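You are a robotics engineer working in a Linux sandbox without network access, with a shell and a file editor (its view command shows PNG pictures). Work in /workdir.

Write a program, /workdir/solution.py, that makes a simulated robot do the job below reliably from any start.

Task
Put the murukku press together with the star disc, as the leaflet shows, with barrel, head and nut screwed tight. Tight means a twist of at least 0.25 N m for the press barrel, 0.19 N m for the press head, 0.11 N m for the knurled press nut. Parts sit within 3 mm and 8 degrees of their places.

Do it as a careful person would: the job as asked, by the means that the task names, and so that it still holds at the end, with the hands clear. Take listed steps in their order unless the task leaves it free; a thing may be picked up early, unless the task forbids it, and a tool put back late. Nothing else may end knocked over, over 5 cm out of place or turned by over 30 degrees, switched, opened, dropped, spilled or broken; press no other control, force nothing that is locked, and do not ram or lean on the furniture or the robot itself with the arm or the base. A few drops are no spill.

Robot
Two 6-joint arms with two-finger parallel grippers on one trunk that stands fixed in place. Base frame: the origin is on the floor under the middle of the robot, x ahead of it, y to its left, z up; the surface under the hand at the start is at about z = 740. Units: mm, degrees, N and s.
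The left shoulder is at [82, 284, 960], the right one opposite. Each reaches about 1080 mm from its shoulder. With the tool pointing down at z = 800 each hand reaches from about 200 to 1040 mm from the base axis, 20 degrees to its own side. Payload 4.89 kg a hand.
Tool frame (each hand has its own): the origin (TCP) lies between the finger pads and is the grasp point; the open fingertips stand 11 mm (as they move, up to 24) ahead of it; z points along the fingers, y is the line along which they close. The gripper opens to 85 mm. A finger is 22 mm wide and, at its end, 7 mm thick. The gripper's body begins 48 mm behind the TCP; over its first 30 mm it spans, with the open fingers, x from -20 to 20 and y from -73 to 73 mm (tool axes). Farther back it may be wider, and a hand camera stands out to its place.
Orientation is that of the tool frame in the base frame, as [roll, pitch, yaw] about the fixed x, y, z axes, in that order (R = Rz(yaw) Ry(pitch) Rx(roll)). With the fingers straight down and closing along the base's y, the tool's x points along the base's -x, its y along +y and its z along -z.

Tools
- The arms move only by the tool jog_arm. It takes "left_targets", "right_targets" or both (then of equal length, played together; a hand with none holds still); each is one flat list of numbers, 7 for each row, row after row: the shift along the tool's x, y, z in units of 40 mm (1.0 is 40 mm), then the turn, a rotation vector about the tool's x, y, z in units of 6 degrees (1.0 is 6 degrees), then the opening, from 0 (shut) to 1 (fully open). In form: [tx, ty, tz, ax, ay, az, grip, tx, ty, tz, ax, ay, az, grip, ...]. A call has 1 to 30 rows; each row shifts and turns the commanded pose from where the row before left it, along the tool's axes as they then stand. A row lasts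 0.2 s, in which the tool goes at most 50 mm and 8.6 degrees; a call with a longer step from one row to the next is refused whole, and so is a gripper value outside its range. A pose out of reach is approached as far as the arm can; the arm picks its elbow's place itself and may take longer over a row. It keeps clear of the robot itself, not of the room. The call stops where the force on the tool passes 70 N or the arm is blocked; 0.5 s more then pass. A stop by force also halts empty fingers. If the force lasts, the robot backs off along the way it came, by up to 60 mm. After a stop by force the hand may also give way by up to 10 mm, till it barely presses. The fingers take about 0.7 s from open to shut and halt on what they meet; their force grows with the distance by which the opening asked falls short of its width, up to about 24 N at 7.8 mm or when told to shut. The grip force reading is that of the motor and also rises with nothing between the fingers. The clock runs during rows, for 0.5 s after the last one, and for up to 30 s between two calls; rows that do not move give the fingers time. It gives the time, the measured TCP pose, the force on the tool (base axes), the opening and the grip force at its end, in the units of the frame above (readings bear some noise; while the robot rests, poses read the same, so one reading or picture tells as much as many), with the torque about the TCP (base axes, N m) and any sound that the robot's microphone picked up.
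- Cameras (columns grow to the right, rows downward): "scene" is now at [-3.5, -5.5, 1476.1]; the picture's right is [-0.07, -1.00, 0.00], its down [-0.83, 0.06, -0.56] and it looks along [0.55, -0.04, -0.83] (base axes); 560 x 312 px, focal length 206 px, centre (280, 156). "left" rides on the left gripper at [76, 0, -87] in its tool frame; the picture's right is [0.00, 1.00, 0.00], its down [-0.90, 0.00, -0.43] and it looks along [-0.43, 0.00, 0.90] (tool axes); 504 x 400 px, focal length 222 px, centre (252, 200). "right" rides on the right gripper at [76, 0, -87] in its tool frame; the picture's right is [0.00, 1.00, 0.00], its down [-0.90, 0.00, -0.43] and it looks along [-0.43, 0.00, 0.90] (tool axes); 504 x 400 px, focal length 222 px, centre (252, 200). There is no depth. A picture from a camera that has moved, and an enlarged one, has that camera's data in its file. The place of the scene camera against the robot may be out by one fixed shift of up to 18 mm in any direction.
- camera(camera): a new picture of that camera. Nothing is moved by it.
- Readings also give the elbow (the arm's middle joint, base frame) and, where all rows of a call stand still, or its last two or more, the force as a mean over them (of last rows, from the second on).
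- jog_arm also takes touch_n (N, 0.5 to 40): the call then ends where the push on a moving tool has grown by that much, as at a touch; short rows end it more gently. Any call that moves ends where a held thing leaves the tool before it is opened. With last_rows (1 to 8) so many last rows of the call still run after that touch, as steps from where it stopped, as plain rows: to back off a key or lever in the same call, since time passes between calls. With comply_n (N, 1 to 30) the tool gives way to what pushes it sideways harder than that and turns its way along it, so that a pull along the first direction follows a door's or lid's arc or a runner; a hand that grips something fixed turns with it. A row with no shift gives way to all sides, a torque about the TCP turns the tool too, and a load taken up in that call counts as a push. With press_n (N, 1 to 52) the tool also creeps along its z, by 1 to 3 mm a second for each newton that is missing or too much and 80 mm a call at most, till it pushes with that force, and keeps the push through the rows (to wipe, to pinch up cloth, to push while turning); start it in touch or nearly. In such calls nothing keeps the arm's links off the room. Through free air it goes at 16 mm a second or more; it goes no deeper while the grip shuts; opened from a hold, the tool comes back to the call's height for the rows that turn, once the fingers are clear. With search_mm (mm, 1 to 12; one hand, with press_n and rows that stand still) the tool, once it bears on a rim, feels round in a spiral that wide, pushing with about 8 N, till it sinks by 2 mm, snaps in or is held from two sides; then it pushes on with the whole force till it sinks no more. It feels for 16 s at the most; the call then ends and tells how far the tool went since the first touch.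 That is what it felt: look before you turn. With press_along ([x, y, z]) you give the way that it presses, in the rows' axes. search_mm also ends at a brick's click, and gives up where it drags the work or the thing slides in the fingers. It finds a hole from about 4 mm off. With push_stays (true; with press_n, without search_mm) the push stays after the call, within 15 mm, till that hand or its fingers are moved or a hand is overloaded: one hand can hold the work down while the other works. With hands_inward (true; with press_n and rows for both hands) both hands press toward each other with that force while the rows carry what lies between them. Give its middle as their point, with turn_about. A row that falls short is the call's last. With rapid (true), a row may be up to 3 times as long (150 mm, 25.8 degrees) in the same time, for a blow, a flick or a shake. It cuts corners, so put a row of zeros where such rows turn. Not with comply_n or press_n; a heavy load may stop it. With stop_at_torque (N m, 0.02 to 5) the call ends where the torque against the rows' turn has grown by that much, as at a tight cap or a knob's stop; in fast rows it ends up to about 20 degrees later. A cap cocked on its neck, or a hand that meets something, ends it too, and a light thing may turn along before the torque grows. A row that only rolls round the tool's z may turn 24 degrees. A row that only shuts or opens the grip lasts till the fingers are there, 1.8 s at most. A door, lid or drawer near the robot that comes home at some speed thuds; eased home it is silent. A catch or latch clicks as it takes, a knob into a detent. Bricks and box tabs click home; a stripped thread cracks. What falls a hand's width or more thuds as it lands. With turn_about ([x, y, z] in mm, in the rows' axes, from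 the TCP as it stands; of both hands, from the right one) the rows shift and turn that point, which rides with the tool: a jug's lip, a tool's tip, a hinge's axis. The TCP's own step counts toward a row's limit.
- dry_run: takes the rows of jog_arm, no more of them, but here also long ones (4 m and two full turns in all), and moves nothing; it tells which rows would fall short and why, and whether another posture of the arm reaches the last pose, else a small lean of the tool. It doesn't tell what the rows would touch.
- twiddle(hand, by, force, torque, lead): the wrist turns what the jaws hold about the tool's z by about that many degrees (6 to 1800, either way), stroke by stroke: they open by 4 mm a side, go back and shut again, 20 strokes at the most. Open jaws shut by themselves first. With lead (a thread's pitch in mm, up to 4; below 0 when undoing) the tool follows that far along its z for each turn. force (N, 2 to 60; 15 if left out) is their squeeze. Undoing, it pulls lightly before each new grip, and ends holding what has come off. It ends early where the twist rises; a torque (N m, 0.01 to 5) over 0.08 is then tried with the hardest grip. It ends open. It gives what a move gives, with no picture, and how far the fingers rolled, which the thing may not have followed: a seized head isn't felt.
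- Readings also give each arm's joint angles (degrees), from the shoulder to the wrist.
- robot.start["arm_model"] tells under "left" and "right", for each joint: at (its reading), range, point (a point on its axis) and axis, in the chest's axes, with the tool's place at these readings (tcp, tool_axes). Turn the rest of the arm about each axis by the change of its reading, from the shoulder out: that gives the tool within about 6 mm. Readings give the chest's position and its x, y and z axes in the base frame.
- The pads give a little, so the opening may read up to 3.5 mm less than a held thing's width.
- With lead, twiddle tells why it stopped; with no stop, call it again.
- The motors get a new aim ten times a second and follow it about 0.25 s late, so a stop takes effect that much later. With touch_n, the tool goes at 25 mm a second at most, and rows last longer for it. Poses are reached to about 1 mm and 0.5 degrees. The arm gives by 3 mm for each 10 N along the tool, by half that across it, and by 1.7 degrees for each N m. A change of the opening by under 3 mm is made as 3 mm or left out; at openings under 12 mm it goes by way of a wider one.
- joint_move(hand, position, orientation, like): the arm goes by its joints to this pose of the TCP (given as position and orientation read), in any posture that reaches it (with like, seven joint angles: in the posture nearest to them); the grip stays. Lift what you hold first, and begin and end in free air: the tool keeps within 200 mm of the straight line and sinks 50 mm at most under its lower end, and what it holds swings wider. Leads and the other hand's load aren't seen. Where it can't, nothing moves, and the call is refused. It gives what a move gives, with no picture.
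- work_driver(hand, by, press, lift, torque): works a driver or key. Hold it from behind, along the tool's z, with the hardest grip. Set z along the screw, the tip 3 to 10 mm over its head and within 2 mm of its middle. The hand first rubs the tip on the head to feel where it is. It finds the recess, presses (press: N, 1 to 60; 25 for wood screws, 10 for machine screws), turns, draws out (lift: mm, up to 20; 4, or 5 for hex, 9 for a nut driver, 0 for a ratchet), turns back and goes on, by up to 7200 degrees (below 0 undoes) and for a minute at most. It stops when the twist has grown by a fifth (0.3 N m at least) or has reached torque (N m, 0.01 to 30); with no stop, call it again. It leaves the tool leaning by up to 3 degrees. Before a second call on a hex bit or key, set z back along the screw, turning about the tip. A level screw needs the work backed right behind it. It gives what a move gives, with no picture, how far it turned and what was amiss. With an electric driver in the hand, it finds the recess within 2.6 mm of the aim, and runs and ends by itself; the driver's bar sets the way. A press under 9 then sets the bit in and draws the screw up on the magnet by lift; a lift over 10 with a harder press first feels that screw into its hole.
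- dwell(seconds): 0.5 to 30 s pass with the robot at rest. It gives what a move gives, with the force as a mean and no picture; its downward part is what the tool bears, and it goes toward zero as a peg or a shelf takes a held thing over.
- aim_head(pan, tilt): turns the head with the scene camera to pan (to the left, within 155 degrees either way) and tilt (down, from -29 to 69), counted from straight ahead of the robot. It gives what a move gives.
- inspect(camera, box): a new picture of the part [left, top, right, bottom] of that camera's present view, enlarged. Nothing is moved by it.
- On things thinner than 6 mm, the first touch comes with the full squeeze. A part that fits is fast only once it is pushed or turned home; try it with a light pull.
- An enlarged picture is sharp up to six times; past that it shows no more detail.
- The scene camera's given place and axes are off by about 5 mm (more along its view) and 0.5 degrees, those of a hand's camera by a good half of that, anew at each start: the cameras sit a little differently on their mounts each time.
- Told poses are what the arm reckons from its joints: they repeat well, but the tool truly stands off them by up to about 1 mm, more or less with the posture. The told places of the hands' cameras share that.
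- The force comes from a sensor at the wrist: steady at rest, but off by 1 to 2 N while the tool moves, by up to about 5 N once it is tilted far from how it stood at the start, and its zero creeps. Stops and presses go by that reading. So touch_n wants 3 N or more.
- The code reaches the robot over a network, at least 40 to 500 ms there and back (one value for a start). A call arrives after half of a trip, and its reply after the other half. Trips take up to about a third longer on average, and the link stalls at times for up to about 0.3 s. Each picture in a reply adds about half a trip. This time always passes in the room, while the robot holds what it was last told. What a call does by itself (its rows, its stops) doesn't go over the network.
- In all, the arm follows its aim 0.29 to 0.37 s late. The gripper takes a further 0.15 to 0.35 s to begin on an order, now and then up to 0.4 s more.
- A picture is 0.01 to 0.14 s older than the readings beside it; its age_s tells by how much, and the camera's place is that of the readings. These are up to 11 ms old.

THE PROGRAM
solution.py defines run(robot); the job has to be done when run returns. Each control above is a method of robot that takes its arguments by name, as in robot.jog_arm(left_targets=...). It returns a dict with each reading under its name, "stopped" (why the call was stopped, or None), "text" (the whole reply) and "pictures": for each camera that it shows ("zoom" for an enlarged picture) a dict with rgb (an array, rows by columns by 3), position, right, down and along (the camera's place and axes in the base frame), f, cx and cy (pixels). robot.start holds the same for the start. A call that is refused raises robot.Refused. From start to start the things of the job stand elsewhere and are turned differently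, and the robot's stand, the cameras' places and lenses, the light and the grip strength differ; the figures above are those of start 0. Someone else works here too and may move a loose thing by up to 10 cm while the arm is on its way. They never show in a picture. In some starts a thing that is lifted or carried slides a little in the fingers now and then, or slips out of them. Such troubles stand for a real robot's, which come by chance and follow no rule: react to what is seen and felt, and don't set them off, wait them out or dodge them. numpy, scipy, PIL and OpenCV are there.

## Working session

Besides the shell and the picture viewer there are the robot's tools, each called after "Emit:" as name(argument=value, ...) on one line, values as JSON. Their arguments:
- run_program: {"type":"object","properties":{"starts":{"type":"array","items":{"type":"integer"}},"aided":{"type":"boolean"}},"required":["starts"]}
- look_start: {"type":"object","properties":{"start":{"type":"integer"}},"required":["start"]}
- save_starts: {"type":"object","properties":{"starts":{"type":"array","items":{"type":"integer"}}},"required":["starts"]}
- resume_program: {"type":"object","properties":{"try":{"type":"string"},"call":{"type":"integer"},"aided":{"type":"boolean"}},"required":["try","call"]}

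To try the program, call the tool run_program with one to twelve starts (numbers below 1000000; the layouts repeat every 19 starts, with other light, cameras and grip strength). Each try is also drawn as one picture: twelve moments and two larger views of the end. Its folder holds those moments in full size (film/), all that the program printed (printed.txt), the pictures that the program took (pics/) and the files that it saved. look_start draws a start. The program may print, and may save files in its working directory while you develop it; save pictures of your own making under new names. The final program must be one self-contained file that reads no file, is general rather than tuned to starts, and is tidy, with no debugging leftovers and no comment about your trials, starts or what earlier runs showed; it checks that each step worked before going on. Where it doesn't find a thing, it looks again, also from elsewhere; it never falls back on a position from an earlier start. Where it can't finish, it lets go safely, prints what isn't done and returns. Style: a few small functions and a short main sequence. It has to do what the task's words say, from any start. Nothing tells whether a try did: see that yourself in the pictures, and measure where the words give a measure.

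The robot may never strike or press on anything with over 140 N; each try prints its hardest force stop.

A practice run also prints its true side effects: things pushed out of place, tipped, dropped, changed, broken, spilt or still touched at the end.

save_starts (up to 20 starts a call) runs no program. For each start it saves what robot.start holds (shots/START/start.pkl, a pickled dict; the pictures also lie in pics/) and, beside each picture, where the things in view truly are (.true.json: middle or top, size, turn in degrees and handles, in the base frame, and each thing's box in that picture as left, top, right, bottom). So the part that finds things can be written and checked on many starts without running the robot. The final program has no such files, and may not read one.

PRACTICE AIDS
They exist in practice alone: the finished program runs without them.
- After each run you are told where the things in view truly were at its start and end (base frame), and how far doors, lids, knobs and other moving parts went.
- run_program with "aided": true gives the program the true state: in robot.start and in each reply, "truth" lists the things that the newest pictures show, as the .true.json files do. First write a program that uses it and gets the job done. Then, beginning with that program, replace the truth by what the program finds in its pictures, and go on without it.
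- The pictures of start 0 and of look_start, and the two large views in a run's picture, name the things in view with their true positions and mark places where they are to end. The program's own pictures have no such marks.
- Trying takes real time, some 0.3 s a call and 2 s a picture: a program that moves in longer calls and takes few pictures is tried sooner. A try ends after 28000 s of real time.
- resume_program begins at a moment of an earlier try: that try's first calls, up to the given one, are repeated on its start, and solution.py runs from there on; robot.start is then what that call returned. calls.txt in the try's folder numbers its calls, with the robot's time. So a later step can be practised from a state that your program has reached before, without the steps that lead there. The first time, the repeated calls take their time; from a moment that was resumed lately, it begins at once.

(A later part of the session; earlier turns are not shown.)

```bash
cd /workdir && awk '/STEP 7/,/STEP 99/' runs/043_start35/log.txt | cut -c1-200 | head -75
```

```text
[1167 #786] STEP 7 fit_part crank cpu 124
[1167 #786]   pick right crank
[1174 #794]    update sp:344,192 sp:343,373 cr:1 nu:4 gr:4 wa:3 le:721,216
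[1174 #794]    search108 look crank 0.45 [ 489.3 -377.5  768.8] est-true [-2.7  1.5  4.8] tilt 9.8/10
[1174 #798]    choose [ 479.2 -400.2  774.9] az -111 lean -10
[1182 #801]    fit109 pick crank sup 0.44 shift [-0.   0.1 -0.3] turn 1.2 est-true [-2.7  1.6  4.6] tilt 11.0/10
[1182 #801]    fit110 pick crank sup 0.41 shift [ 0.2  0.5 -0.1] turn 0.4 est-true [-2.5  2.   4.4] tilt 11.1/10
[1190 #804]      grip r [ 478.6 -399.7  774.2] op 22.4 f 44.7 F [0.4 1.  2.2]
[1191 #805]   insert right crank
[1191 #807]    choose [476.2  37.7 916.4] az 105 lean 1
[1200 #810]    fit111 sight_part crank sup 0.42 shift [-1.5  2.3 -0.5] turn 2.7 est-true [0.9 1.3 4.3] tilt 2.5/12
[1200 #811]    fit112 sight_press press sup 0.51 shift [-0.  -0.1 -0.1] turn 0.1 est-true [-0.5 -0.2]
[1202 #813]    fit113 sight_part crank sup 0.49 shift [ 0.2  0.2 -0.1] turn 1.5 est-true [0.9 1.9 4. ] tilt 1.7/12
[1202 #814]    fit114 sight_press press sup 0.52 shift [ 0.5 -0.2 -0.1] turn 0.1 est-true [-0.1 -0.4]
[1209 #817]      jog r insert 3 [478.   34.8 935.7] F [-0.7  0.8  1.5] Tz 0.04 op 21.9 q7 108 STOP row 14 (right hand): the force on the tool changed by as mu 
[1209 #817]    height 167.2
[1211 #818]      let go r [478.9  35.1 935.5] op 33.5
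[1212 #819]   sits right crank
[1218 #824]    fit115 sight_press press sup 0.53 shift [-0.3  0.3  0. ] turn 0.1 est-true [-0.3  0.1]
[1221 #827]    fit116 sight_press press sup 0.50 shift [-0.1  0.1 -0. ] turn 0.0 est-true [-0.5  0.1]
[1221 #828]    fit117 sits crank sup 0.48 shift [ 0.4 -1.2 -0.4] turn 6.1 est-true [-0.8  1.4  0.4] tilt 5.5/15
[1221 #828]   truth he [ 0.  0. 84.] t0 cr [  7.  -26.  149.2] t15
[1221 #828] STEP 8 fit_part washer cpu 128
[1225 #830]   pick left washer
[1232 #839]    update sp:344,192 sp:343,373 nu:4 gr:4 wa:2 le:721,216
[1232 #839]    search118 look washer 0.76 [434.3 234.6 758.5] est-true [-0.7 -0.4  1.5] tilt 1.5/0
[1232 #843]    choose [434.3 234.6 775.4] az 180 lean 0
[1237 #846]    fit119 pick washer sup 0.74 shift [0.  0.1 0. ] turn 0.7 est-true [-0.7 -0.3  1.5] tilt 0.7/0
[1237 #846]    fit120 pick washer sup 0.68 shift [ 0.1  0.3 -0.1] turn 0.0 est-true [-0.6 -0.   1.4] tilt 0.7/0
[1244 #849]      grip l [434.3 234.8 775.3] op 18.1 f 44.7 F [0.4 0.5 0.7]
[1246 #850]   insert left washer
[1246 #852]    choose [476.3  38.3 925.5] az 180 lean -1
[1250 #854]    fit121 sight_part washer sup 0.63 shift [-0.5 -0.2  0. ] turn 0.9 est-true [-0.5 -0.2  1.4] tilt 1.1/1
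[1250 #855]    fit122 sight_press press sup 0.51 shift [-0.4 -0.1 -0.1] turn 0.0 est-true [-1.   0.1]
[1252 #857]    fit123 sight_part washer sup 0.60 shift [ 0.  -0.1  0.1] turn 0.4 est-true [-0.7 -0.1  1. ] tilt 0.5/0
[1252 #858]    fit124 sight_press press sup 0.52 shift [ 0.1 -0.  -0.1] turn 0.0 est-true [-0.9  0.1]
[1258 #861]      jog l insert 3 [476.8  38.8 929.6] F [0.1 1.1 0.9] Tz 0.00 op 18.1 q7 29 STOP row 10 (left hand): the force on the tool changed by as muc 
[1259 #863]    fit125 sight_part washer sup 0.60 shift [-0.3  0.2  0. ] turn 0.3 est-true [-1.2 -0.3  1.8] tilt 0.4/1
[1259 #864]    fit126 sight_press press sup 0.52 shift [-0.3  0.  -0.1] turn 0.0 est-true [-1.1  0.1]
[1265 #867]      jog l insert 3 [477.2  39.  930.3] F [-0.1  0.9  0.7] Tz -0.01 op 18.1 q7 28 STOP row 9 (left hand): the force on the tool changed by as much 
[1266 #869]    fit127 sight_part washer sup 0.59 shift [0.6 0.  0.1] turn 0.1 est-true [-0.1 -0.2  1.8] tilt 0.5/1
[1266 #870]    fit128 sight_press press sup 0.52 shift [ 0.4  0.1 -0.1] turn 0.0 est-true [-0.8  0.1]
[1272 #873]      jog l insert 3 [477.4  38.1 932.7] F [-0.3  0.6  1.1] Tz 0.00 op 18.1 q7 28 STOP row 6 (left hand): the force on the tool changed by as much 
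[1273 #875]    fit129 sight_part washer sup 0.61 shift [-0.5 -0.1 -0.1] turn 0.3 est-true [-0.6 -0.   1.2] tilt 0.5/1
[1273 #876]    fit130 sight_press press sup 0.52 shift [-0.3 -0.1 -0.1] turn 0.0 est-true [-1.1  0. ]
[1280 #879]      jog l insert 3 [475.8  38.6 926. ] F [-0.1  0.3  1.4] Tz 0.03 op 18.1 q7 28 STOP row 12 (left hand): the force on the tool changed by as muc 
[1280 #879]    height 167.7
[1281 #880]      let go l [475.8  38.6 926. ] op 30.5
[1283 #881]   sits left washer
[1287 #886]    fit131 sight_press press sup 0.52 shift [-0.2  0.1 -0. ] turn 0.1 est-true [-1.3  0. ]
[1289 #889]    fit132 sight_press press sup 0.51 shift [ 0.3 -0.2  0. ] turn 0.0 est-true [-1. -0.]
[1289 #890]    fit133 sits washer sup 0.61 shift [ 0.5 -0.4  1.8] turn 5.5 est-true [-0.4 -0.4  0.5] tilt 5.5/8
[1289 #890]   truth cr [  4.  -25.  148.2] t8 wa [  0.    0.  163.3] t8
[1289 #890] STEP 9 fit_part nut cpu 132
[1294 #892]   pick right nut
[1299 #900]    update sp:344,192 sp:343,373 nu:1 gr:4 le:721,216
[1299 #900]    search134 look nut 0.58 [ 552.5 -252.   756.8] est-true [-0.5  0.  -0.2] tilt 0.1/0
[1299 #904]    choose [ 552.5 -252.   777.2] az 180 lean 0
[1305 #907]    fit135 pick nut sup 0.47 shift [ 0.  -0.   0.1] turn 0.0 est-true [-0.5  0.  -0.1] tilt 0.0/0
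[1305 #907]    fit136 pick nut sup 0.44 shift [ 0.1 -0.  -0.1] turn 0.0 est-true [-0.4  0.  -0.2] tilt 0.1/0
[1312 #910]      grip r [ 552.4 -251.9  777.5] op 21.6 f 45.0 F [0.5 0.8 2.3]
[1314 #911]   insert right nut
[1314 #913]    choose [475.9  38.  939.6] az -180 lean -0
[1318 #915]    fit137 sight_part nut sup 0.32 shift [1.4 0.3 0.2] turn 0.1 est-true [ 1.3 -0.6 -2.3] tilt 0.1/0
[1318 #916]    fit138 sight_press press sup 0.52 shift [ 0.5 -0.  -0. ] turn 0.0 est-true [-0.4 -0.1]
[1321 #918]    fit139 sight_part nut sup 0.33 shift [ 0.2 -0.3  0. ] turn 0.3 est-true [ 1.4 -0.2 -2.4] tilt 0.4/0
[1321 #919]    fit140 sight_press press sup 0.50 shift [-0.1 -0.  -0.1] turn 0.0 est-true [-0.5 -0.1]
[1327 #922]      jog r insert 3 [474.8  38.1 940.1] F [1.4 0.9 2. ] Tz 0.05 op 21.6 q7 35 STOP row 10 (right hand): the force on the tool changed by as mu 
[1327 #922]    height 171.7
[1329 #923]      jog r g [474.   38.1 940.2] F [1.1 0.6 1.3] Tz 0.03 op 33.2 q7 35  heard: thud
[1329 #923]      let go r [474.   38.1 940.2] op 33.2
[1331 #924]   sits right nut
[1335 #929]    fit141 sight_press press sup 0.48 shift [-1.  0.  0.] turn 0.0 est-true [-0.5  0. ]
[1338 #932]    fit142 sight_press press sup 0.51 shift [-0.2  0.3 -0. ] turn 0.0 est-true [-0.7  0.2]
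[1338 #933]    fit143 sits nut sup 0.02 shift [ 0. -0.  0.] turn 0.0 est-true [ 40.3 -94.7 170.1] tilt 0.0/180
```

```bash
cd /workdir && awk '/STEP 4/,/STEP 99/' runs/043_start36/log.txt | cut -c1-200 | head -32; echo; grep -B4 -A3 'slipped\|not where' runs/043_start36/log.txt | cut -c1-230
```

```text
[ 693 #480] STEP 4 fit_part piston cpu 144
[ 697 #482]   pick left piston
[ 701 #490]    update he:1 sp:443,320 sp:676,162 pi:239 cr:7 nu:4 gr:8 wa:2 le:827,190
[ 701 #490]    search56 look piston 0.39 [439.7 146.1 769.6] est-true [-238.3  -19.9    6.6] tilt 23.2/0
[ 701 #494]    choose [433.  156.1 797.7] az 123 lean -23
[ 710 #497]    fit57 pick piston sup 0.33 shift [-0. -0.  0.] turn 0.1 est-true [-238.3  -19.9    6.6] tilt 23.2/0
[ 710 #497]    fit58 pick piston sup 0.21 shift [-0.  -0.1  0.1] turn 0.1 est-true [-238.4  -20.     6.7] tilt 23.2/0
[ 716 #500] !!! fit_part (piston): the left hand closed to 0 mm instead of 16 mm
[ 718 #501]      let go l [432.5 156.3 797.9] op 16.0
[ 728 #510]    search59 find_press press 0.33 [576.6 -15.7 785.3] 
[ 732 #512]   pick left piston
[ 738 #521]    update he:1 sp:443,320 sp:676,162 pi:239 cr:7 nu:4 gr:8 wa:3 le:827,190
[ 738 #521]    search60 look piston 0.35 [439.7 143.4 769.6] est-true [-238.3  -22.6    6.6] tilt 21.7/0
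[ 738 #525]    choose [432.6 134.6 798.1] az -129 lean -22
[ 746 #528]    fit61 pick piston sup 0.32 shift [-0.  -0.   0.2] turn 0.4 est-true [-238.3  -22.6    6.8] tilt 22.1/0
[ 746 #528]    fit62 pick piston sup 0.20 shift [0.3 0.4 0.5] turn 0.2 est-true [-238.   -22.2    7.4] tilt 22.2/0
[ 752 #531] !!! fit_part (piston): the left hand closed to 0 mm instead of 16 mm
[ 754 #532]      let go l [432.6 134.4 798.6] op 16.0
[ 765 #541]    search63 find_press press 0.35 [576.6 -15.6 785.9] 
[ 769 #543]   pick left piston
[ 775 #552]    update he:1 sp:443,320 sp:676,162 pi:240 cr:7 nu:4 gr:8 wa:3 le:827,190
[ 775 #552]    search64 look piston 0.39 [439.8 145.6 769.4] est-true [-238.2  -20.4    6.4] tilt 21.5/0
[ 775 #556]    choose [433.5 154.8 798. ] az 124 lean -21
[ 783 #559]    fit65 pick piston sup 0.34 shift [-0. -0. -0.] turn 0.1 est-true [-238.2  -20.5    6.4] tilt 21.6/0
[ 783 #559]    fit66 pick piston sup 0.23 shift [-0.3  0.4 -0.5] turn 0.2 est-true [-238.5  -20.1    5.9] tilt 21.5/0
[ 790 #562] !!! fit_part (piston): the left hand closed to 0 mm instead of 16 mm
[ 792 #563]      let go l [433.5 154.6 798. ] op 16.0
[ 802 #572]    search67 find_press press 0.37 [576.6 -15.7 785.8] 
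[ 805 #574]   pick left piston
[ 812 #583]    update he:1 sp:443,320 sp:676,162 pi:239 cr:7 nu:4 gr:8 wa:3 le:827,190
[ 812 #583]    search68 look piston 0.35 [439.6 143.3 769.3] est-true [-238.4  -22.7    6.3] tilt 23.1/0
[ 812 #587]    choose [432.1 133.9 797.5] az -129 lean -23

[ 101 #69]    search5 calibrate_hand ring 0.64 [573.3 -15.  752.2] est-true [-3.7 -0.   3.2] tilt 0.4/0
[ 101 #69]    calib6 [-3.2  0.7  4.2] [-0.09, -0.41, 0.03] [0.63, 0.63, 0.6, 0.66, 0.62, 0.59] est-true [ 0.   0.1 -0. ] tilt 0.2/0
[ 101 #69]   calibrate_hand left
[ 126 #83]    search7 calibrate_hand ring 0.00 
[ 126 #83] !!! set_ring (ring): the ring is not where it was put
[ 137 #91]    search8 find_press press 0.64 [516.   43.9 749.9] 
[ 141 #93]   pick left ring
[ 146 #101]    update ri:4 st:8 he:2 ba:176 sp:442,323 sp:678,165 pi:103 cr:7 nu:6 gr:8 wa:7 le:827,190
--
[ 159 #111]      grip l [513.   43.7 768.7] op 56.8 f 37.2 F [-0.5  0.4  0.6]
[ 161 #116]    choose [572.8 -15.6 765.4] az -179 lean 1
[ 161 #116]   set_down left
[ 164 #117]      jog l set_down [572.6 -16.2 795.9] F [-0.6  0.   0.1] Tz 0.01 op 2.0 q7 29 STOP row 4 (left hand): the held thing left the tool; the comman 
[ 164 #117] !!! set_ring (ring): the ring slipped out of the fingers
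[ 167 #119]   pick left ring
[ 170 #127]    update ri:5 st:8 he:2 ba:176 sp:442,323 sp:678,165 pi:103 cr:7 nu:6 gr:8 wa:7 le:827,190
[ 175 #135]    update ri:4 st:8 he:2 ba:176 sp:442,323 sp:678,165 pi:103 cr:7 nu:6 gr:8 wa:7 le:827,190
--
[ 312 #241]    update he:2 ba:162 sp:443,321 sp:678,165 pi:103 cr:7 nu:6 gr:8 wa:3 le:827,190
[ 312 #241]    search30 look barrel 0.00 
[ 324 #249]    update he:2 ba:162 sp:443,321 sp:678,165 pi:103 cr:7 nu:6 gr:8 wa:3 le:827,190
[ 324 #249]    search31 look barrel 0.00 
[ 324 #249] !!! fit_part (barrel): the barrel is not where it was seen
[ 336 #255]    search32 find_press press 0.31 [575.6 -16.4 748.8] 
[ 336 #255]   survey
[ 355 #279]    update he:1 ba:158 sp:444,322 sp:678,162 pi:116 cr:7 nu:6 gr:8 wa:3 le:827,190
--
[ 421 #315]      grip l [576.2 229.4 780.4] op 47.9 f 36.4 F [0.  0.4 0.5]
[ 423 #320]    choose [525.6 -94.6 810. ] az 91 lean -60
[ 423 #320]   set_down left
[ 427 #321]      jog l set_down [572.9 206.5 860.4] F [-0.3  0.8  0.2] Tz -0.02 op 0.0 q7 -83 STOP row 4 (left hand): the held thing left the tool; the comman 
[ 427 #321] !!! fit_part (barrel): the barrel slipped out of the fingers
[ 437 #329]    search36 find_press press 0.31 [575.6 -16.6 748.5] 
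[ 437 #329]   pick left barrel
[ 442 #337]    update he:3 ba:1 sp:443,321 sp:676,162 pi:238 cr:7 nu:6 gr:8 wa:1 le:827,190
```

```bash
cd /workdir; for d in runs/034_start22 runs/038_start22 runs/042_start25 runs/043_start35 runs/043_start36; do echo "== $d"; grep -B5 'slipped out' $d/log.txt | grep -v 'fit[0-9]* pick\|update' | cut -c1-170; done | head -90
```

```text
== runs/034_start22
[ 140 #104]   insert left star disc
[ 140 #106]    choose [475.4 -64.4 779.7] az -180 lean -0
[ 142 #107]      jog l insert [419.1  43.7 825.5] F [-0.6  0.  -0.5] Tz 0.01 op 24.3 q7 38 STOP row 7 (left hand): the held thing left the tool; the comman 
[ 142 #107] !!! fit_part (star disc): the left arm was stopped: stopped in row 7 (left hand): the held thing left the tool; the commanded pose is now the measured one
[ 142 #107]   set_down left
[ 145 #108] !!! fit_part (star disc): the star disc slipped out of the fingers
== runs/038_start22
[1500 #1099]      grip r [ 436.1 -480.9  778.4] op 17.1 f 26.5 F [-0.2 -0.5  1. ]
[1502 #1100]   insert right grip
[1502 #1102]    choose [ 489.3 -120.2  940.5] az -180 lean 0
[1505 #1103]      jog r insert [ 465.  -280.3  950.6] F [-0.2 -1.   0.1] Tz 0.01 op 0.0 q7 1 STOP row 11 (right hand): the held thing left the tool; the comm heard: thud
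[1505 #1103] !!! fit_part (grip): the grip slipped out of the fingers
== runs/042_start25
[ 789 #567]      grip r [ 507.  -464.9  767.7] op 21.9 f 38.4 F [ 0.3 -0.1  0.3]
[ 790 #568]   insert right crank
[ 790 #570]    choose [491.7 -18.  916.9] az 105 lean 1
[ 797 #571]      jog r insert [ 494.9 -128.6  970.5] F [ 0.7  0.4 -0.1] Tz 0.01 op 0.0 q7 48 STOP row 29 (right hand): the held thing left the tool; the comm heard: thud
[ 797 #571] !!! fit_part (crank): the crank slipped out of the fingers
== runs/043_start35
[ 292 #212]      grip l [467.6 -64.5 811.2] op 47.5 f 44.5 F [-3.5  2.   2.4]
[ 294 #217]    choose [496.7 -51.3 771.6] az -150 lean 30
[ 294 #217]   set_down left
[ 300 #218]      jog l set_down [497.5 -52.4 807. ] F [ 1.3 -1.2  7.3] Tz -0.10 op 29.7 q7 52 STOP row 15 (left hand): the held thing left the tool; the comma 
[ 300 #218] !!! fit_part (barrel): the barrel slipped out of the fingers
--
[ 387 #284]      grip r [474.1 -66.1 828.7] op 48.1 f 43.6 F [0.  0.  0.5]
[ 389 #285]   insert right barrel
[ 389 #287]    choose [474.3  35.3 840. ] az -180 lean 0
[ 391 #288]      jog r insert [474.2  35.6 875.9] F [0.6 0.3 0.7] Tz 0.01 op 26.5 q7 35 STOP row 5 (right hand): the held thing left the tool; the comma 
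[ 391 #288] !!! fit_part (barrel): the barrel slipped out of the fingers
--
[ 821 #571]      grip l [457.3 129.  790.6] op 15.7 f 44.7 F [-0.2  0.5  1.1]
[ 823 #572]   insert left piston
[ 823 #574]    choose [470.2  37.6 857.3] az -180 lean -12
[ 825 #575]      jog l insert [458.3 120.1 910.9] F [-0.7  1.1  1.2] Tz -0.01 op 0.0 q7 -52 STOP row 6 (left hand): the held thing left the tool; the comman 
[ 825 #575] !!! fit_part (piston): the piston slipped out of the fingers
--
[1618 #1195]    choose [434.4 133.3 775.1] az 165 lean 0
[1634 #1201]      grip l [434.3 133.5 775.1] op 21.9 f 44.6 F [-0.1  0.4  1.2]
[1635 #1202]      jog l pick [434.5 133.6 805.1] F [0.2 0.6 0.4] Tz -0.01 op 0.0 q7 6 STOP row 3 (left hand): the held thing left the tool; the comman 
[1635 #1202] !!! fit_part (nut): the nut slipped out of the fingers
== runs/043_start36
[ 159 #111]      grip l [513.   43.7 768.7] op 56.8 f 37.2 F [-0.5  0.4  0.6]
[ 161 #116]    choose [572.8 -15.6 765.4] az -179 lean 1
[ 161 #116]   set_down left
[ 164 #117]      jog l set_down [572.6 -16.2 795.9] F [-0.6  0.   0.1] Tz 0.01 op 2.0 q7 29 STOP row 4 (left hand): the held thing left the tool; the comman 
[ 164 #117] !!! set_ring (ring): the ring slipped out of the fingers
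--
[ 421 #315]      grip l [576.2 229.4 780.4] op 47.9 f 36.4 F [0.  0.4 0.5]
[ 423 #320]    choose [525.6 -94.6 810. ] az 91 lean -60
[ 423 #320]   set_down left
[ 427 #321]      jog l set_down [572.9 206.5 860.4] F [-0.3  0.8  0.2] Tz -0.02 op 0.0 q7 -83 STOP row 4 (left hand): the held thing left the tool; the comman 
[ 427 #321] !!! fit_part (barrel): the barrel slipped out of the fingers
```

```bash
cd /workdir && for d in runs/038_start22 runs/042_start25 runs/043_start35 runs/043_start36 runs/043_start30 runs/043_start31; do echo "== $d"; awk '/  insert/{n=0} /sight_part/{ if(n++==0) print}' $d/log.txt | cut -c15-150; done; ls runs/043_start36/pics | head -5; ls runs/043_start36/pics | wc -l
```

```text
== runs/038_start22
 fit19 sight_part star disc sup 0.55 shift [ 0.6 -0.3 -0.4] turn 0.9 est-true [ 0.2 -0.2  1.1] tilt 0.8/0
 fit32 sight_part barrel sup 0.56 shift [-0.  -0.2 -0.7] turn 0.1 est-true [ 0.3 -0.3  1. ] tilt 0.3/180
 fit45 sight_part barrel sup 0.56 shift [-0.6  0.1  0.2] turn 0.1 est-true [0.4 0.2 0.9] tilt 0.3/0
 fit69 sight_part piston sup 0.53 shift [ 0.5  0.  -0. ] turn 0.6 est-true [ 0.7  0.5 -0.2] tilt 1.0/1
 fit82 sight_part head sup 0.49 shift [ 0.4 -0.4 -0.5] turn 0.9 est-true [ 1.6 -0.5 -0.8] tilt 1.0/0
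 fit98 sight_part crank sup 0.61 shift [-0.2 -0.3  0.3] turn 0.6 est-true [-0.1 -0.1  1.6] tilt 0.3/0
 fit108 sight_part washer sup 0.60 shift [ 0.1 -0.2  0.1] turn 0.3 est-true [0.4 0.1 0.9] tilt 0.7/1
 fit118 sight_part nut sup 0.29 shift [ 0.6 -0.1 -0.1] turn 0.1 est-true [ 0.6 -0.4  0.9] tilt 0.3/0
  fit141 sight_part grip sup 0.49 shift [ 0.2 -0.2 -0.2] turn 0.5 est-true [ 0.5 -1.1  1.3] tilt 0.8/0
== runs/042_start25
 fit12 sight_part star disc sup 0.54 shift [ 0.2 -0.1 -0.4] turn 1.2 est-true [0.4 0.1 0.7] tilt 1.2/1
 fit25 sight_part barrel sup 0.55 shift [0.3 0.1 0.1] turn 0.4 est-true [-0.7  0.   0.7] tilt 0.6/179
 fit38 sight_part barrel sup 0.57 shift [-0.4  0.1  0. ] turn 0.3 est-true [-1.   0.5  1.3] tilt 0.4/1
 fit54 sight_part piston sup 0.52 shift [ 0.3  0.3 -0.5] turn 0.0 est-true [ 0.5  0.2 -0. ] tilt 0.1/0
 fit67 sight_part head sup 0.50 shift [ 0.6  0.2 -0.8] turn 0.5 est-true [ 0.7 -0.3 -1.8] tilt 0.4/0
 fit87 sight_part crank sup 0.54 shift [ 0.6 -0.7  0.3] turn 0.7 est-true [-0.4 -0.4  1.7] tilt 0.7/4
 fit97 sight_part washer sup 0.61 shift [ 0.6 -0.1  0.2] turn 0.5 est-true [0.7 0.  0.8] tilt 0.5/0
 fit107 sight_part nut sup 0.29 shift [ 0.4  0.5 -0.1] turn 0.3 est-true [-0.4  0.   0.5] tilt 0.6/0
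 fit125 sight_part grip sup 0.36 shift [0.1 0.1 0. ] turn 0.3 est-true [ 0.2 -0.2  0.3] tilt 0.3/1
== runs/043_start35
 fit12 sight_part star disc sup 0.55 shift [ 0.  -0.1 -0.5] turn 1.1 est-true [-0.5  0.1  0.7] tilt 0.8/1
 fit25 sight_part barrel sup 0.59 shift [-0.3 -0.4  0.3] turn 0.3 est-true [-0.7  0.3  1. ] tilt 0.3/180
 fit46 sight_part barrel sup 0.60 shift [-0.4 -0.   0.3] turn 0.3 est-true [-0.8 -0.6  0.3] tilt 0.2/180
 fit62 sight_part barrel sup 0.58 shift [-0.1  0.1 -0.3] turn 0.2 est-true [-0.5  0.   0.9] tilt 0.2/0
 fit82 sight_part piston sup 0.54 shift [ 0.5  0.1 -0.3] turn 0.6 est-true [ 0.3 -0.4 -0. ] tilt 0.5/0
 fit95 sight_part head sup 0.50 shift [ 0.7 -0.1 -0.4] turn 0.7 est-true [ 0.8  0.1 -1.9] tilt 0.9/0
 fit111 sight_part crank sup 0.42 shift [-1.5  2.3 -0.5] turn 2.7 est-true [0.9 1.3 4.3] tilt 2.5/12
 fit121 sight_part washer sup 0.63 shift [-0.5 -0.2  0. ] turn 0.9 est-true [-0.5 -0.2  1.4] tilt 1.1/1
 fit137 sight_part nut sup 0.32 shift [1.4 0.3 0.2] turn 0.1 est-true [ 1.3 -0.6 -2.3] tilt 0.1/0
 fit151 sight_part nut sup 0.35 shift [ 0.3 -0.1  0. ] turn 0.1 est-true [-0.1 -0.   5. ] tilt 0.3/177
  fit181 sight_part nut sup 0.38 shift [ 0.1 -0.  -0. ] turn 0.1 est-true [-0.2 -0.2  5.1] tilt 0.2/180
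  fit215 sight_part nut sup 0.33 shift [ 0.1 -0.4  0. ] turn 1.4 est-true [-2.  -1.2  5.8] tilt 1.2/167
== runs/043_start36
 fit22 sight_part star disc sup 0.54 shift [-0.2 -0.6 -0.5] turn 0.7 est-true [-1.4 -1.2  0.3] tilt 0.9/2
 fit43 sight_part barrel sup 0.58 shift [-0.3 -0.2  0.6] turn 0.3 est-true [-0.1 -0.3  0.7] tilt 0.4/1
== runs/043_start30
 fit12 sight_part star disc sup 0.53 shift [ 0.1  0.2 -0.7] turn 1.3 est-true [-1.   0.2  1. ] tilt 1.2/0
 fit25 sight_part barrel sup 0.57 shift [-0.1  0.   0.3] turn 0.3 est-true [-1.3  1.6  0.2] tilt 0.1/180
 fit42 sight_part barrel sup 0.56 shift [0.1 0.9 0.3] turn 0.4 est-true [-0.7  0.8  0. ] tilt 0.4/0
 fit58 sight_part piston sup 0.54 shift [ 0.8  0.8 -0.3] turn 0.9 est-true [0.4 0.7 0.4] tilt 0.8/1
 fit71 sight_part head sup 0.48 shift [ 0.8  0.2 -0.8] turn 0.4 est-true [-0.6  0.7 -1.1] tilt 0.3/1
 fit87 sight_part crank sup 0.59 shift [ 0.  -0.2  0.5] turn 1.4 est-true [-0.6 -0.  -0.2] tilt 1.1/1
 fit97 sight_part washer sup 0.66 shift [-0.7  0.2 -0. ] turn 0.6 est-true [-0.5  0.1  1.8] tilt 0.3/0
 fit119 sight_part nut sup 0.32 shift [ 0.4  0.2 -0.1] turn 0.4 est-true [-0.2  1.4 -1.4] tilt 0.4/0
 fit136 sight_part grip sup 0.39 shift [ 0.2 -0.1 -0.1] turn 0.2 est-true [-0.7  0.6 -0.6] tilt 0.3/0
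== runs/043_start31
 fit12 sight_part star disc sup 0.53 shift [0.2 0.3 0.1] turn 1.0 est-true [ 0.6  0.5 -0.4] tilt 0.9/2
 fit25 sight_part barrel sup 0.56 shift [-0.3  0.1  0.2] turn 0.2 est-true [ 0.2 -0.2  0.1] tilt 0.3/0
 fit41 sight_part piston sup 0.52 shift [ 0.7  0.2 -0.4] turn 1.8 est-true [ 0.7 -0.1  0.3] tilt 1.6/0
 fit51 sight_part head sup 0.49 shift [ 1.  -0.2 -0.9] turn 0.4 est-true [ 1.2 -0.5 -0.9] tilt 0.5/0
 fit67 sight_part crank sup 0.56 shift [-0.3 -0.7  0.5] turn 1.2 est-true [ 0.3 -1.2  1.7] tilt 1.4/1
 fit77 sight_part washer sup 0.62 shift [-0.1  0.5  0.1] turn 0.5 est-true [-0.5 -0.1  1.3] tilt 0.4/0
 fit95 sight_part nut sup 0.34 shift [ 0.2  0.1 -0.2] turn 0.7 est-true [-0.1  0.  -0.5] tilt 1.0/0
 fit112 sight_part grip sup 0.36 shift [ 0.3  0.2 -0.1] turn 0.2 est-true [ 1.2 -0.2 -1.2] tilt 0.1/0
000_left.json
000_left.png
000_right.json
000_right.png
000_scene.json
370
```

```bash
cd /workdir && cat dev/x1.py; echo ------; cat dev/x2.py; for d in runs/035_start22 runs/036_start22 runs/037_start22 runs/041_start22; do echo "== $d"; sed -n '/^# X\|^def run/,$p' $d/solution.py | tail -32 | cut -c1-220; tail -25 $d/printed.txt | cut -c1-200; done 2>/dev/null | tail -130
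```

```text
def load(robot,f):
    b=Bench(robot); D.bench=b
    S=pickle.load(open('/workdir/runs/'+f,'rb'))
    b.places={ALL[i]:T for i,T in S['places'].items()}; b.fitted=[ALL[i] for i in S['fitted']]; b.site=S['site']; b.worker=b.arms[S['worker']]
    for x,v in zip(b.arms,S['arms']): x.error,x.tint,x.width=v
    return b
def run(robot):
    b=load(robot,'030_start0/state3.pkl'); a,o=b.arms; a.width=o.width=0; site=a.pose[:3,3].copy()
    def T(tag):
        t1=_tw(a,site),_tw(o,site); a.shoot([200,150,300,250]); 
        _print(tag,'q7 %.1f'%a.read('joint angles')[6],'tw %.2f %.2f'%t1,'later %.2f'%_tw(a,site),'op',a.read('opening'),o.read('opening'),'yaw',[D.truth[TN[p.name]]['yaw'] for p in (RING,BARREL)])
    T('start')
    for i in range(14): a.roll(3,1.5); T('+')
    for i in range(3): r=a.call('dwell',seconds=1); _print('dwell',r['left_ft_torque'],r['right_ft_torque'],r['right_contact_force'])
    a.open(64); T('open')
    for i in range(6): r=a.call('dwell',seconds=1); _print('dwell',r['left_ft_torque'],r['right_ft_torque'],r['right_contact_force'])
    a.grip(48); T('grip')
    for i in range(12): a.roll(-2,1); T('-')
------
def fit_part(bench, part):
    arm = bench.arms[0]
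    def raw(poses, **o):
        for t in arm.targets(poses): r = arm.call('jog_arm', **t, **o)
    for w, up in (46.5,1.0), (46,1.0), (45.3,1.0), (46,1.6), (-3,0), (-6,0), (-3,1.0):
        pictures = bench.look(arm, part)
        T = pose(bench.middle(part) - UP)
        hand = T @ hold_pose(TOP_HOLDS[part], 180, 0)
        arm.open(51)
        bench.travel(arm, moved(hand, 24*UP))
        arm.go(moved(hand, 12*UP), 3, touch_n=4)
        s = arm.go(moved(hand, -3*UP), 1, touch_n=3)
        z = arm.pose
        log('touch', arm.read('position'), arm.read('contact_force'), arm.read('opening'))
        if up: arm.go(moved(z, 4*UP)); arm.go(moved(z, up*UP),1)
        log('hover', arm.read('position'), arm.read('contact_force'), arm.read('opening'))
        if w>0:
            arm.width = w
            raw([arm.pose]*3)
        else:
            r = arm.call('twiddle', hand='left', by=-20, force=-w, lead=-1)
            log([l for l in r['text'].split('\n') if not l.startswith(('right_','left_','chest','head pan','time','truth'))])
            arm.width = float(arm.read('opening'))-0.5
        log('closed', w, arm.read('position'), arm.read('contact_force'), arm.read('opening'), arm.read('grip_force'))
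        raw([moved(arm.pose, k*3*UP) for k in range(1,8)])
        arm.close_up(arm.pose[:3,3]-20*UP, 50)
        log(w, up, 'lifted', tr(DISC), arm.read('opening'), arm.read('position'), arm.read('grip_force'))
        raw([moved(arm.pose, -k*2*UP) for k in range(1,10)], touch_n=3)
        arm.width = 60
        raw([arm.pose])
        raw([moved(arm.pose, k*10*UP) for k in range(1,5)])
STEPS[1]=(fit_part,DISC)
        S=pickle.load(open(D.RESUME,'rb'))
        if k<S['k']: return True
        D.RESUME=None; b.places={ALL[i]:T for i,T in S['places'].items()}; b.fitted=[ALL[i] for i in S['fitted']]; b.site=S['site']; b.worker=b.arms[S['worker']]; D.calls=S['calls']
        for x,v in zip(b.arms,S['arms']): x.error,x.tint,x.width=v
    if D.STOP is not None and D.STOP<k<99: return False
    log('STEP',k,D.step,'cpu %.0f'%time.process_time())
    pickle.dump(dict(k=k,calls=D.calls,places={ALL.index(p):T for p,T in b.places.items()},fitted=[ALL.index(p) for p in b.fitted],site=b.site,worker=int(getattr(b,'worker',0) is b.arms[1]),arms=[(x.error,x.tint,x.width)
    r=_attempt(b,step,part,*a)
    if tr(RING) is not None: log('  truth',' '.join('%s %s t%s'%(p.name[:2],tr(p)-tr(RING)*[1,1,0]-TABLE*UP-[0,0,p.middle[2]],D.truth[TN[p.name]]['tilt']) for p in b.fitted[-2:] if tr(p) is not None))
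    return r
D.RESUME='/workdir/runs/034_start22/state1.pkl'; D.STOP=None
fit_part (star disc): the left hand closed to 0 mm instead of 47 mm
fit_part (star disc): the left hand closed to 0 mm instead of 47 mm
fit_part (star disc): the left hand closed to 0 mm instead of 47 mm
fit_part (star disc): the left hand closed to 0 mm instead of 47 mm
fit_part (star disc): the left hand closed to 0 mm instead of 47 mm
Not done: fit_part (star disc), fit_part (barrel), screw (barrel), fit_part (piston), fit_part (head), screw (head), fit_part (crank), fit_part (washer), fit_part (nut), screw (nut), fit_part (grip)
== runs/036_start22
        for x,v in zip(b.arms,S['arms']): x.error,x.tint,x.width=v
    if D.STOP is not None and D.STOP<k<99: return False
    log('STEP',k,D.step,'cpu %.0f'%time.process_time())
    pickle.dump(dict(k=k,calls=D.calls,places={ALL.index(p):T for p,T in b.places.items()},fitted=[ALL.index(p) for p in b.fitted],site=b.site,worker=int(getattr(b,'worker',0) is b.arms[1]),arms=[(x.error,x.tint,x.width)
    r=_attempt(b,step,part,*a)
    if tr(RING) is not None: log('  truth',' '.join('%s %s t%s'%(p.name[:2],tr(p)-tr(RING)*[1,1,0]-TABLE*UP-[0,0,p.middle[2]],D.truth[TN[p.name]]['tilt']) for p in b.fitted[-2:] if tr(p) is not None))
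    return r
D.RESUME='/workdir/runs/034_start22/state1.pkl'; D.STOP=1
def fit_part(bench, part):
    arm = bench.arms[0]
    for spare, mode in (7,'press3'), (7,'plain'), (16,'press3'), (7,'press8'):
        free_hands(bench)
        pictures = bench.look(arm, part)
        T = pose(bench.middle(part) - UP)
        hand = T @ hold_pose(TOP_HOLDS[part], 180, 0)
        arm.open(47 + spare)
        bench.travel(arm, back(hand, 20))
        arm.go(back(hand, 6), 3, touch_n=4)
        s = arm.go(back(hand, -8), 1, touch_n=3)
        log('touch', s, arm.read('position'), arm.read('contact_force'), arm.read('opening'), 'formula tip', arm.pose[2,3]-fingertip(arm.read('opening')))
        try:
            if mode=='plain': arm.grip(47)
            else: arm.grip(47, press_n=int(mode[5:]))
            arm.go(moved(arm.pose, 30*UP), 10)
            arm.close_up(arm.pose[:3,3]-20*UP, 50)
            log(mode, spare, 'lifted', tr(DISC), arm.read('opening'), arm.read('position'))
            arm.go(moved(arm.pose, -40*UP), 2, touch_n=3)
            arm.open(60)
        except Trouble as t:
            log(mode, spare, t)
        arm.go(back(arm.pose, 40), 10)
STEPS[1]=(fit_part,DISC)
fit_part (star disc): the left arm was stopped: stopped in row 3 (left hand): the held thing left the tool; the commanded pose is now the measured one
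fit_part (star disc): the left arm was stopped: stopped in row 3 (left hand): the held thing left the tool; the commanded pose is now the measured one
fit_part (star disc): the left arm was stopped: stopped in row 3 (left hand): the held thing left the tool; the commanded pose is now the measured one
fit_part (star disc): the left arm was stopped: stopped in row 2 (left hand): the held thing left the tool; the commanded pose is now the measured one
fit_part (star disc): the left arm was stopped: stopped in row 3 (left hand): the held thing left the tool; the commanded pose is now the measured one
Not done: fit_part (star disc), fit_part (barrel), screw (barrel), fit_part (piston), fit_part (head), screw (head), fit_part (crank), fit_part (washer), fit_part (nut), screw (nut), fit_part (grip)
== runs/037_start22
    if D.STOP is not None and D.STOP<k<99: return False
    log('STEP',k,D.step,'cpu %.0f'%time.process_time())
    pickle.dump(dict(k=k,calls=D.calls,places={ALL.index(p):T for p,T in b.places.items()},fitted=[ALL.index(p) for p in b.fitted],site=b.site,worker=int(getattr(b,'worker',0) is b.arms[1]),arms=[(x.error,x.tint,x.width)
    r=_attempt(b,step,part,*a)
    if tr(RING) is not None: log('  truth',' '.join('%s %s t%s'%(p.name[:2],tr(p)-tr(RING)*[1,1,0]-TABLE*UP-[0,0,p.middle[2]],D.truth[TN[p.name]]['tilt']) for p in b.fitted[-2:] if tr(p) is not None))
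    return r
D.RESUME='/workdir/runs/034_start22/state1.pkl'; D.STOP=1
def fit_part(bench, part):
    arm = bench.arms[0]
    def raw(poses, **o):
        for t in arm.targets(poses): r = arm.call('jog_arm', **t, **o)
    for w, extra, lean in (46.5,0,0), (45.5,0,0), (44,0,0), (45.5,2,0), (0,4,0), (0,0,20):
        pictures = bench.look(arm, part)
        T = pose(bench.middle(part) - UP)
        hand = T @ hold_pose(TOP_HOLDS[part], 180, lean) @ pose(X*(-11 if lean else 0))
        arm.open(53)
        bench.travel(arm, moved(hand, 20*UP))
        arm.go(moved(hand, 9*UP), 3, touch_n=4)
        s = arm.go(moved(hand, -8*UP), 1, touch_n=3)
        if extra: arm.go(moved(arm.pose, -extra*UP), 1)
        log('touch', arm.read('position'), arm.read('contact_force'), arm.read('opening'))
        arm.width = w
        raw([arm.pose]*3)
        log('closed', w, arm.read('position'), arm.read('contact_force'), arm.read('opening'), arm.read('grip_force'))
        raw([moved(arm.pose, k*3*UP) for k in range(1,8)])
        arm.close_up(arm.pose[:3,3]-20*UP, 50)
        log(w, extra, lean, 'lifted', tr(DISC), arm.read('opening'), arm.read('position'), arm.read('grip_force'))
        raw([moved(arm.pose, -k*2*UP) for k in range(1,11)], touch_n=3)
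        arm.width = 60
        raw([arm.pose])
        raw([moved(arm.pose, k*10*UP) for k in range(1,5)])
STEPS[1]=(fit_part,DISC)
Not done: fit_part (barrel), screw (barrel), fit_part (piston), fit_part (head), screw (head), fit_part (crank), fit_part (washer), fit_part (nut), screw (nut), fit_part (grip)
== runs/041_start22
def fit_part(bench, part):
    arm = bench.arms[0]
    def raw(poses, **o):
        for t in arm.targets(poses): r = arm.call('jog_arm', **t, **o)
    for w, up in (46.5,1.0), (46,1.0), (45.3,1.0), (46,1.6), (-3,0), (-6,0), (-3,1.0):
        pictures = bench.look(arm, part)
        T = pose(bench.middle(part) - UP)
        hand = T @ hold_pose(TOP_HOLDS[part], 180, 0)
        arm.open(51)
        bench.travel(arm, moved(hand, 24*UP))
        arm.go(moved(hand, 12*UP), 3, touch_n=4)
        s = arm.go(moved(hand, -3*UP), 1, touch_n=3)
        z = arm.pose
        log('touch', arm.read('position'), arm.read('contact_force'), arm.read('opening'))
        if up: arm.go(moved(z, 4*UP)); arm.go(moved(z, up*UP),1)
        log('hover', arm.read('position'), arm.read('contact_force'), arm.read('opening'))
        if w>0:
            arm.width = w
            raw([arm.pose]*3)
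        else:
            r = arm.call('twiddle', hand='left', by=-20, force=-w, lead=-1)
            log([l for l in r['text'].split('\n') if not l.startswith(('right_','left_','chest','head pan','time','truth'))])
            arm.width = float(arm.read('opening'))-0.5
        log('closed', w, arm.read('position'), arm.read('contact_force'), arm.read('opening'), arm.read('grip_force'))
        raw([moved(arm.pose, k*3*UP) for k in range(1,8)])
        arm.close_up(arm.pose[:3,3]-20*UP, 50)
        log(w, up, 'lifted', tr(DISC), arm.read('opening'), arm.read('position'), arm.read('grip_force'))
        raw([moved(arm.pose, -k*2*UP) for k in range(1,10)], touch_n=3)
        arm.width = 60
        raw([arm.pose])
        raw([moved(arm.pose, k*10*UP) for k in range(1,5)])
STEPS[1]=(fit_part,DISC)
fit_part (star disc): jog_arm was refused: -0.005882 is not a number from 0 to 1
fit_part (star disc): jog_arm was refused: -0.005882 is not a number from 0 to 1
fit_part (star disc): jog_arm was refused: -0.005882 is not a number from 0 to 1
fit_part (star disc): jog_arm was refused: -0.005882 is not a number from 0 to 1
fit_part (star disc): jog_arm was refused: -0.005882 is not a number from 0 to 1
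withdraw (ring): the left arm was stopped: stopped in row 1 (left hand): the held thing left the tool; the commanded pose is now the measured one
Not done: fit_part (star disc), fit_part (barrel), screw (barrel), fit_part (piston), fit_part (head), screw (head), fit_part (crank), fit_part (washer), fit_part (nut), screw (nut), fit_part (grip)
```

```bash
cd /workdir && for d in runs/036_start22 runs/037_start22 runs/041_start22; do echo "== $d"; grep -v 'update\|search\|choose\|fit[0-9]\|STEP\|truth' $d/log.txt | head -30 | cut -c1-190; done
```

```text
== runs/036_start22
[ 172 #103]      jog l fit_part 3 [395.   91.5 768.1] F [-0.3 -0.2  0.6] Tz 0.02 op 54.0 q7 28 STOP row 9 (left hand): the force on the tool changed by as much 
[ 172 #103] touch stopped in row 9 (left hand): the force on the tool changed by as much as was asked; the commanded pose now lies on the row's line, as far along as the tool got [395.   91.
[ 173 #104]    MOVED star disc [396.0, 91.0, 749.0] -> [396.0, 80.0, 749.0] tilt 0
[ 173 #104]      jog l g 3 [395.4  91.3 774.1] F [-0.5  0.  -0.3] Tz 0.01 op 0.0 q7 28 STOP row 1 (left hand): the held thing left the tool; the comman 
[ 173 #104] press3 7 the left hand closed to 0 mm instead of 47 mm
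[ 177 #106]      let go l [395.4  91.3 814.6] op 16.0
[ 191 #120]      jog l fit_part 3 [395.1  79.8 768.3] F [-0.1 -0.2  0.6] Tz 0.01 op 54.0 q7 29 STOP row 8 (left hand): the force on the tool changed by as much 
[ 191 #120] touch stopped in row 8 (left hand): the force on the tool changed by as much as was asked; the commanded pose now lies on the row's line, as far along as the tool got [395.1  79.
[ 193 #121] plain 7 the left hand closed to 0 mm instead of 47 mm
[ 194 #122]      jog l fit_part [394.7  79.6 795.7] F [-0.6  0.2 -1.1] Tz 0.01 op 0.0 q7 29 STOP row 3 (left hand): the held thing left the tool; the comman 
[ 194 #122] !!! fit_part (star disc): the left arm was stopped: stopped in row 3 (left hand): the held thing left the tool; the commanded pose is now the measured one
[ 196 #123]      let go l [394.4  79.7 796.2] op 16.0
[ 216 #143]      jog l fit_part 3 [395.5  79.2 767.9] F [-0.1  0.1  0.2] Tz 0.03 op 54.3 q7 30 STOP row 8 (left hand): the force on the tool changed by as much 
[ 216 #143] touch stopped in row 8 (left hand): the force on the tool changed by as much as was asked; the commanded pose now lies on the row's line, as far along as the tool got [395.5  79.
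[ 218 #144]      jog l g 3 [395.1  79.  773.9] F [-1.   0.3  5.9] Tz 0.02 op 0.0 q7 29  
[ 218 #144] press3 7 the left hand closed to 0 mm instead of 47 mm
[ 219 #145]      jog l fit_part [395.   79.1 790. ] F [ 0.3 -0.2 -0.4] Tz 0.00 op 0.0 q7 29 STOP row 3 (left hand): the held thing left the tool; the comman 
[ 219 #145] !!! fit_part (star disc): the left arm was stopped: stopped in row 3 (left hand): the held thing left the tool; the commanded pose is now the measured one
[ 220 #146]      let go l [395.1  79.1 790. ] op 16.0
[ 240 #166]      jog l fit_part 3 [395.3  81.3 768.3] F [-0.3  0.   0.5] Tz 0.02 op 54.3 q7 29 STOP row 10 (left hand): the force on the tool changed by as muc 
[ 240 #166] touch stopped in row 10 (left hand): the force on the tool changed by as much as was asked; the commanded pose now lies on the row's line, as far along as the tool got [395.3  81
[ 243 #167]    MOVED star disc [396.0, 81.0, 749.0] -> [396.0, 86.0, 749.0] tilt 0
[ 243 #167]      jog l g 3 [394.9  81.9 773.9] F [-0.8  0.2  3.2] Tz 0.00 op 0.0 q7 29  
[ 243 #167] press3 7 the left hand closed to 0 mm instead of 47 mm
[ 244 #168]      jog l fit_part [395.1  82.  789.9] F [-0.2  0.1 -0.4] Tz 0.02 op 0.0 q7 29 STOP row 3 (left hand): the held thing left the tool; the comman 
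[ 244 #168] !!! fit_part (star disc): the left arm was stopped: stopped in row 3 (left hand): the held thing left the tool; the commanded pose is now the measured one
[ 245 #169]      let go l [395.2  82.  789.9] op 16.0
[ 265 #189]      jog l fit_part 3 [395.4  86.2 768.5] F [-0.4 -0.4  0.9] Tz 0.03 op 54.0 q7 28 STOP row 8 (left hand): the force on the tool changed by as much 
[ 265 #189] touch stopped in row 8 (left hand): the force on the tool changed by as much as was asked; the commanded pose now lies on the row's line, as far along as the tool got [395.4  86.
[ 267 #190]    MOVED star disc [396.0, 86.0, 749.0] -> [396.0, 96.0, 749.0] tilt 0
== runs/037_start22
[ 172 #103]      jog l fit_part 3 [394.5  92.2 768.6] F [-0.6 -0.2  0.2] Tz 0.01 op 52.8 q7 28 STOP row 11 (left hand): the force on the tool changed by as muc 
[ 172 #103] touch [394.5  92.2 768.6] [-0.6 -0.2  0.2] 52.8
[ 174 #104] closed 46.5 [394.7  92.3 769.4] [-0.4  0.6  3. ] 47.1 1.2
[ 176 #106] 46.5 0 0 lifted [396.  92. 749.] 46.7 [395.1  92.2 789.7] 0.2
[ 194 #122]      jog l fit_part 3 [395.5  91.7 768.4] F [-0.3 -0.2  0.1] Tz 0.02 op 53.2 q7 28 STOP row 11 (left hand): the force on the tool changed by as muc 
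[ 194 #122] touch [395.5  91.7 768.4] [-0.3 -0.2  0.1] 53.2
[ 196 #123]      jog l attempt [396.3  91.3 771.2] F [-0.4  0.2  1. ] Tz 0.00 op 46.4 q7 28 STOP row 3 (left hand): the held thing left the tool; the comman 
[ 196 #123] closed 45.5 [396.3  91.3 771.2] [-0.4  0.2  1. ] 46.4 0.2
[ 198 #125] 45.5 0 0 lifted [396.  92. 749.] 46.4 [395.8  91.7 791.5] 0.0
[ 218 #141]      jog l fit_part 3 [395.   93.1 768.2] F [-0.5  0.3  0. ] Tz 0.02 op 53.2 q7 28 STOP row 14 (left hand): the force on the tool changed by as muc 
[ 218 #141] touch [395.   93.1 768.2] [-0.5  0.3  0. ] 53.2
[ 220 #142] closed 44 [395.4  92.4 771.4] [-1.4  0.4  8.2] 44.8 1.1
[ 222 #144] 44 0 0 lifted [396.  92. 749.] 44.1 [395.4  92.7 789. ] 0.0
[ 225 #145]      jog l attempt 3 [395.3  92.5 771.9] F [-0.5  0.2  0.2] Tz 0.02 op 44.1 q7 28 STOP row 10 (left hand): the force on the tool changed by as muc 
[ 241 #160]      jog l fit_part 3 [396.4  92.3 768.3] F [-0.6  0.3  0.1] Tz 0.03 op 53.2 q7 28 STOP row 11 (left hand): the force on the tool changed by as muc 
[ 242 #161] touch [396.4  92.2 768.2] [-1.5  1.1  5.2] 53.2
[ 244 #162] closed 45.5 [396.8  91.3 771.1] [-2.1 -0.1 13.3] 44.8 3.5
[ 246 #164] 45.5 2 0 lifted [396.  92. 749.] 46.7 [396.4  92.4 787.5] 0.1
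[ 249 #165]      jog l attempt 3 [396.8  92.2 772.3] F [-0.7  1.8  7.6] Tz 0.00 op 40.3 q7 28 STOP row 10 (left hand): the force on the tool changed by as muc 
[ 265 #180]      jog l fit_part 3 [396.2  91.9 768.2] F [-0.5  0.1  0.2] Tz 0.02 op 53.2 q7 27 STOP row 13 (left hand): the force on the tool changed by as muc 
[ 267 #181] touch [396.2  91.5 767.9] [-3.4  0.9 10.1] 54.0
[ 273 #182] closed 0 [397.2  91.  774.1] [-3.1  2.3 25.8] 2.7 6.4
[ 274 #183]      jog l attempt [395.4  91.4 779.7] F [-0.5 -0.3  0.1] Tz 0.01 op 0.0 q7 28 STOP row 6 (left hand): the held thing left the tool; the comman 
[ 274 #184] 0 4 0 lifted [396.  91. 749.] 0.0 [395.4  91.4 779.7] 22.2
[ 276 #185]      jog l attempt 3 [396.1  91.1 774.1] F [ 0.7 -0.3  0.5] Tz 0.01 op 0.0 q7 28 STOP row 5 (left hand): the force on the tool changed by as much 
[ 278 #186]    MOVED star disc [396.0, 91.0, 749.0] -> [396.0, 98.0, 749.0] tilt 0
[ 289 #199]      jog l fit_part 4 [412.2  98.9 778.4] F [-0.7 -0.6  0.9] Tz 0.04 op 53.2 q7 21 STOP row 4 (left hand): the force on the tool changed by as much 
[ 291 #200]      jog l fit_part 3 [412.2  98.9 778.4] F [-0.6  0.2  0.6] Tz 0.05 op 53.2 q7 21 STOP row 3 (left hand): the force on the tool changed by as much 
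[ 291 #200] touch [412.2  98.9 778.4] [-0.6  0.2  0.6] 53.2
[ 293 #201] closed 0 [412.2  98.9 778.4] [-0.6  0.4  0.5] 0.0 20.5
== runs/041_start22
[ 171 #103]      jog l fit_part 3 [394.8  91.6 768.7] F [-0.5 -0.3 -0.1] Tz 0.03 op 50.9 q7 28 STOP row 10 (left hand): the force on the tool changed by as muc 
[ 171 #103] touch [394.8  91.6 768.7] [-0.5 -0.3 -0.1] 50.9
[ 173 #105] hover [394.8  91.7 769.6] [-0.4  0.   0. ] 50.9
[ 175 #106] closed 46.5 [394.8  91.7 769.6] [-0.3  0.2 -0.2] 46.7 0.0
[ 177 #108] 46.5 1.0 lifted [396.  91. 749.] 46.7 [394.9  91.5 790.4] 0.0
[ 196 #124]      jog l fit_part 3 [394.7  91.5 768.8] F [-0.7  0.5  0.2] Tz 0.02 op 50.9 q7 28 STOP row 11 (left hand): the force on the tool changed by as muc 
[ 196 #124] touch [394.7  91.5 768.8] [-0.7  0.5  0.2] 50.9
[ 198 #126] hover [394.9  91.4 769.9] [-0.5 -0.2 -0.2] 50.9
[ 200 #127] closed 46 [395.1  91.3 770.7] [-0.6 -0.3  2. ] 46.0 0.4
[ 202 #129] 46 1.0 lifted [396.  91. 749.] 46.0 [394.6  91.5 790.7] 0.0
[ 221 #145]      jog l fit_part 3 [394.6  92.  768.8] F [-0.4 -0.6 -0.1] Tz 0.02 op 50.9 q7 28 STOP row 12 (left hand): the force on the tool changed by as muc 
[ 221 #145] touch [394.6  92.  768.8] [-0.4 -0.6 -0.1] 50.9
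[ 223 #147] hover [395.6  91.9 770. ] [-0.6  0.3  0.2] 50.9
[ 225 #148] closed 45.3 [395.6  91.7 770.6] [-1.  -0.2  2.8] 46.0 1.3
[ 227 #150] 45.3 1.0 lifted [396.  92. 749.] 46.0 [395.2  92.1 790.6] 0.1
[ 246 #166]      jog l fit_part 3 [395.6  92.  768.7] F [0.  0.  0.3] Tz 0.02 op 50.9 q7 28 STOP row 12 (left hand): the force on the tool changed by as muc 
[ 246 #166] touch [395.6  92.  768.7] [0.  0.  0.3] 50.9
[ 248 #168] hover [395.5  92.6 770.2] [-0.5 -0.1 -0.3] 50.9
[ 250 #169] closed 46 [396.1  92.2 770.9] [-0.3  0.2  1.8] 46.0 0.4
[ 252 #171] 46 1.6 lifted [396.  92. 749.] 46.0 [396.1  92.3 790.9] 0.0
[ 270 #187]      jog l fit_part 3 [395.5  91.8 768.8] F [-0.2  0.1 -0.2] Tz 0.02 op 50.9 q7 28 STOP row 11 (left hand): the force on the tool changed by as muc 
[ 270 #187] touch [395.5  91.8 768.8] [-0.2  0.1 -0.2] 50.9
[ 270 #187] hover [395.5  91.8 768.8] [-0.2  0.1 -0.2] 50.9
[ 272 #188] ['fingers rolled: 0.0', 'strokes: 0', 'stopped: the grip shut on nothing']
[ 272 #188] closed -3 [394.9  92.1 773.9] [ 0.1  0.1 -0.2] 0.0 20.5
[ 272 #189] !!! fit_part (star disc): jog_arm was refused: -0.005882 is not a number from 0 to 1
[ 293 #210]      jog l fit_part 3 [394.9  92.3 769. ] F [-0.1 -0.1  0. ] Tz 0.02 op 51.3 q7 28 STOP row 10 (left hand): the force on the tool changed by as muc 
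[ 293 #210] touch [394.9  92.3 769. ] [-0.1 -0.1  0. ] 51.3
[ 296 #212] hover [394.8  92.3 769.9] [-0.4  0.2 -0.2] 51.3
[ 297 #213] closed 46.5 [394.6  92.3 770.4] [-0.5 -0.7  1.2] 46.4 0.2
```

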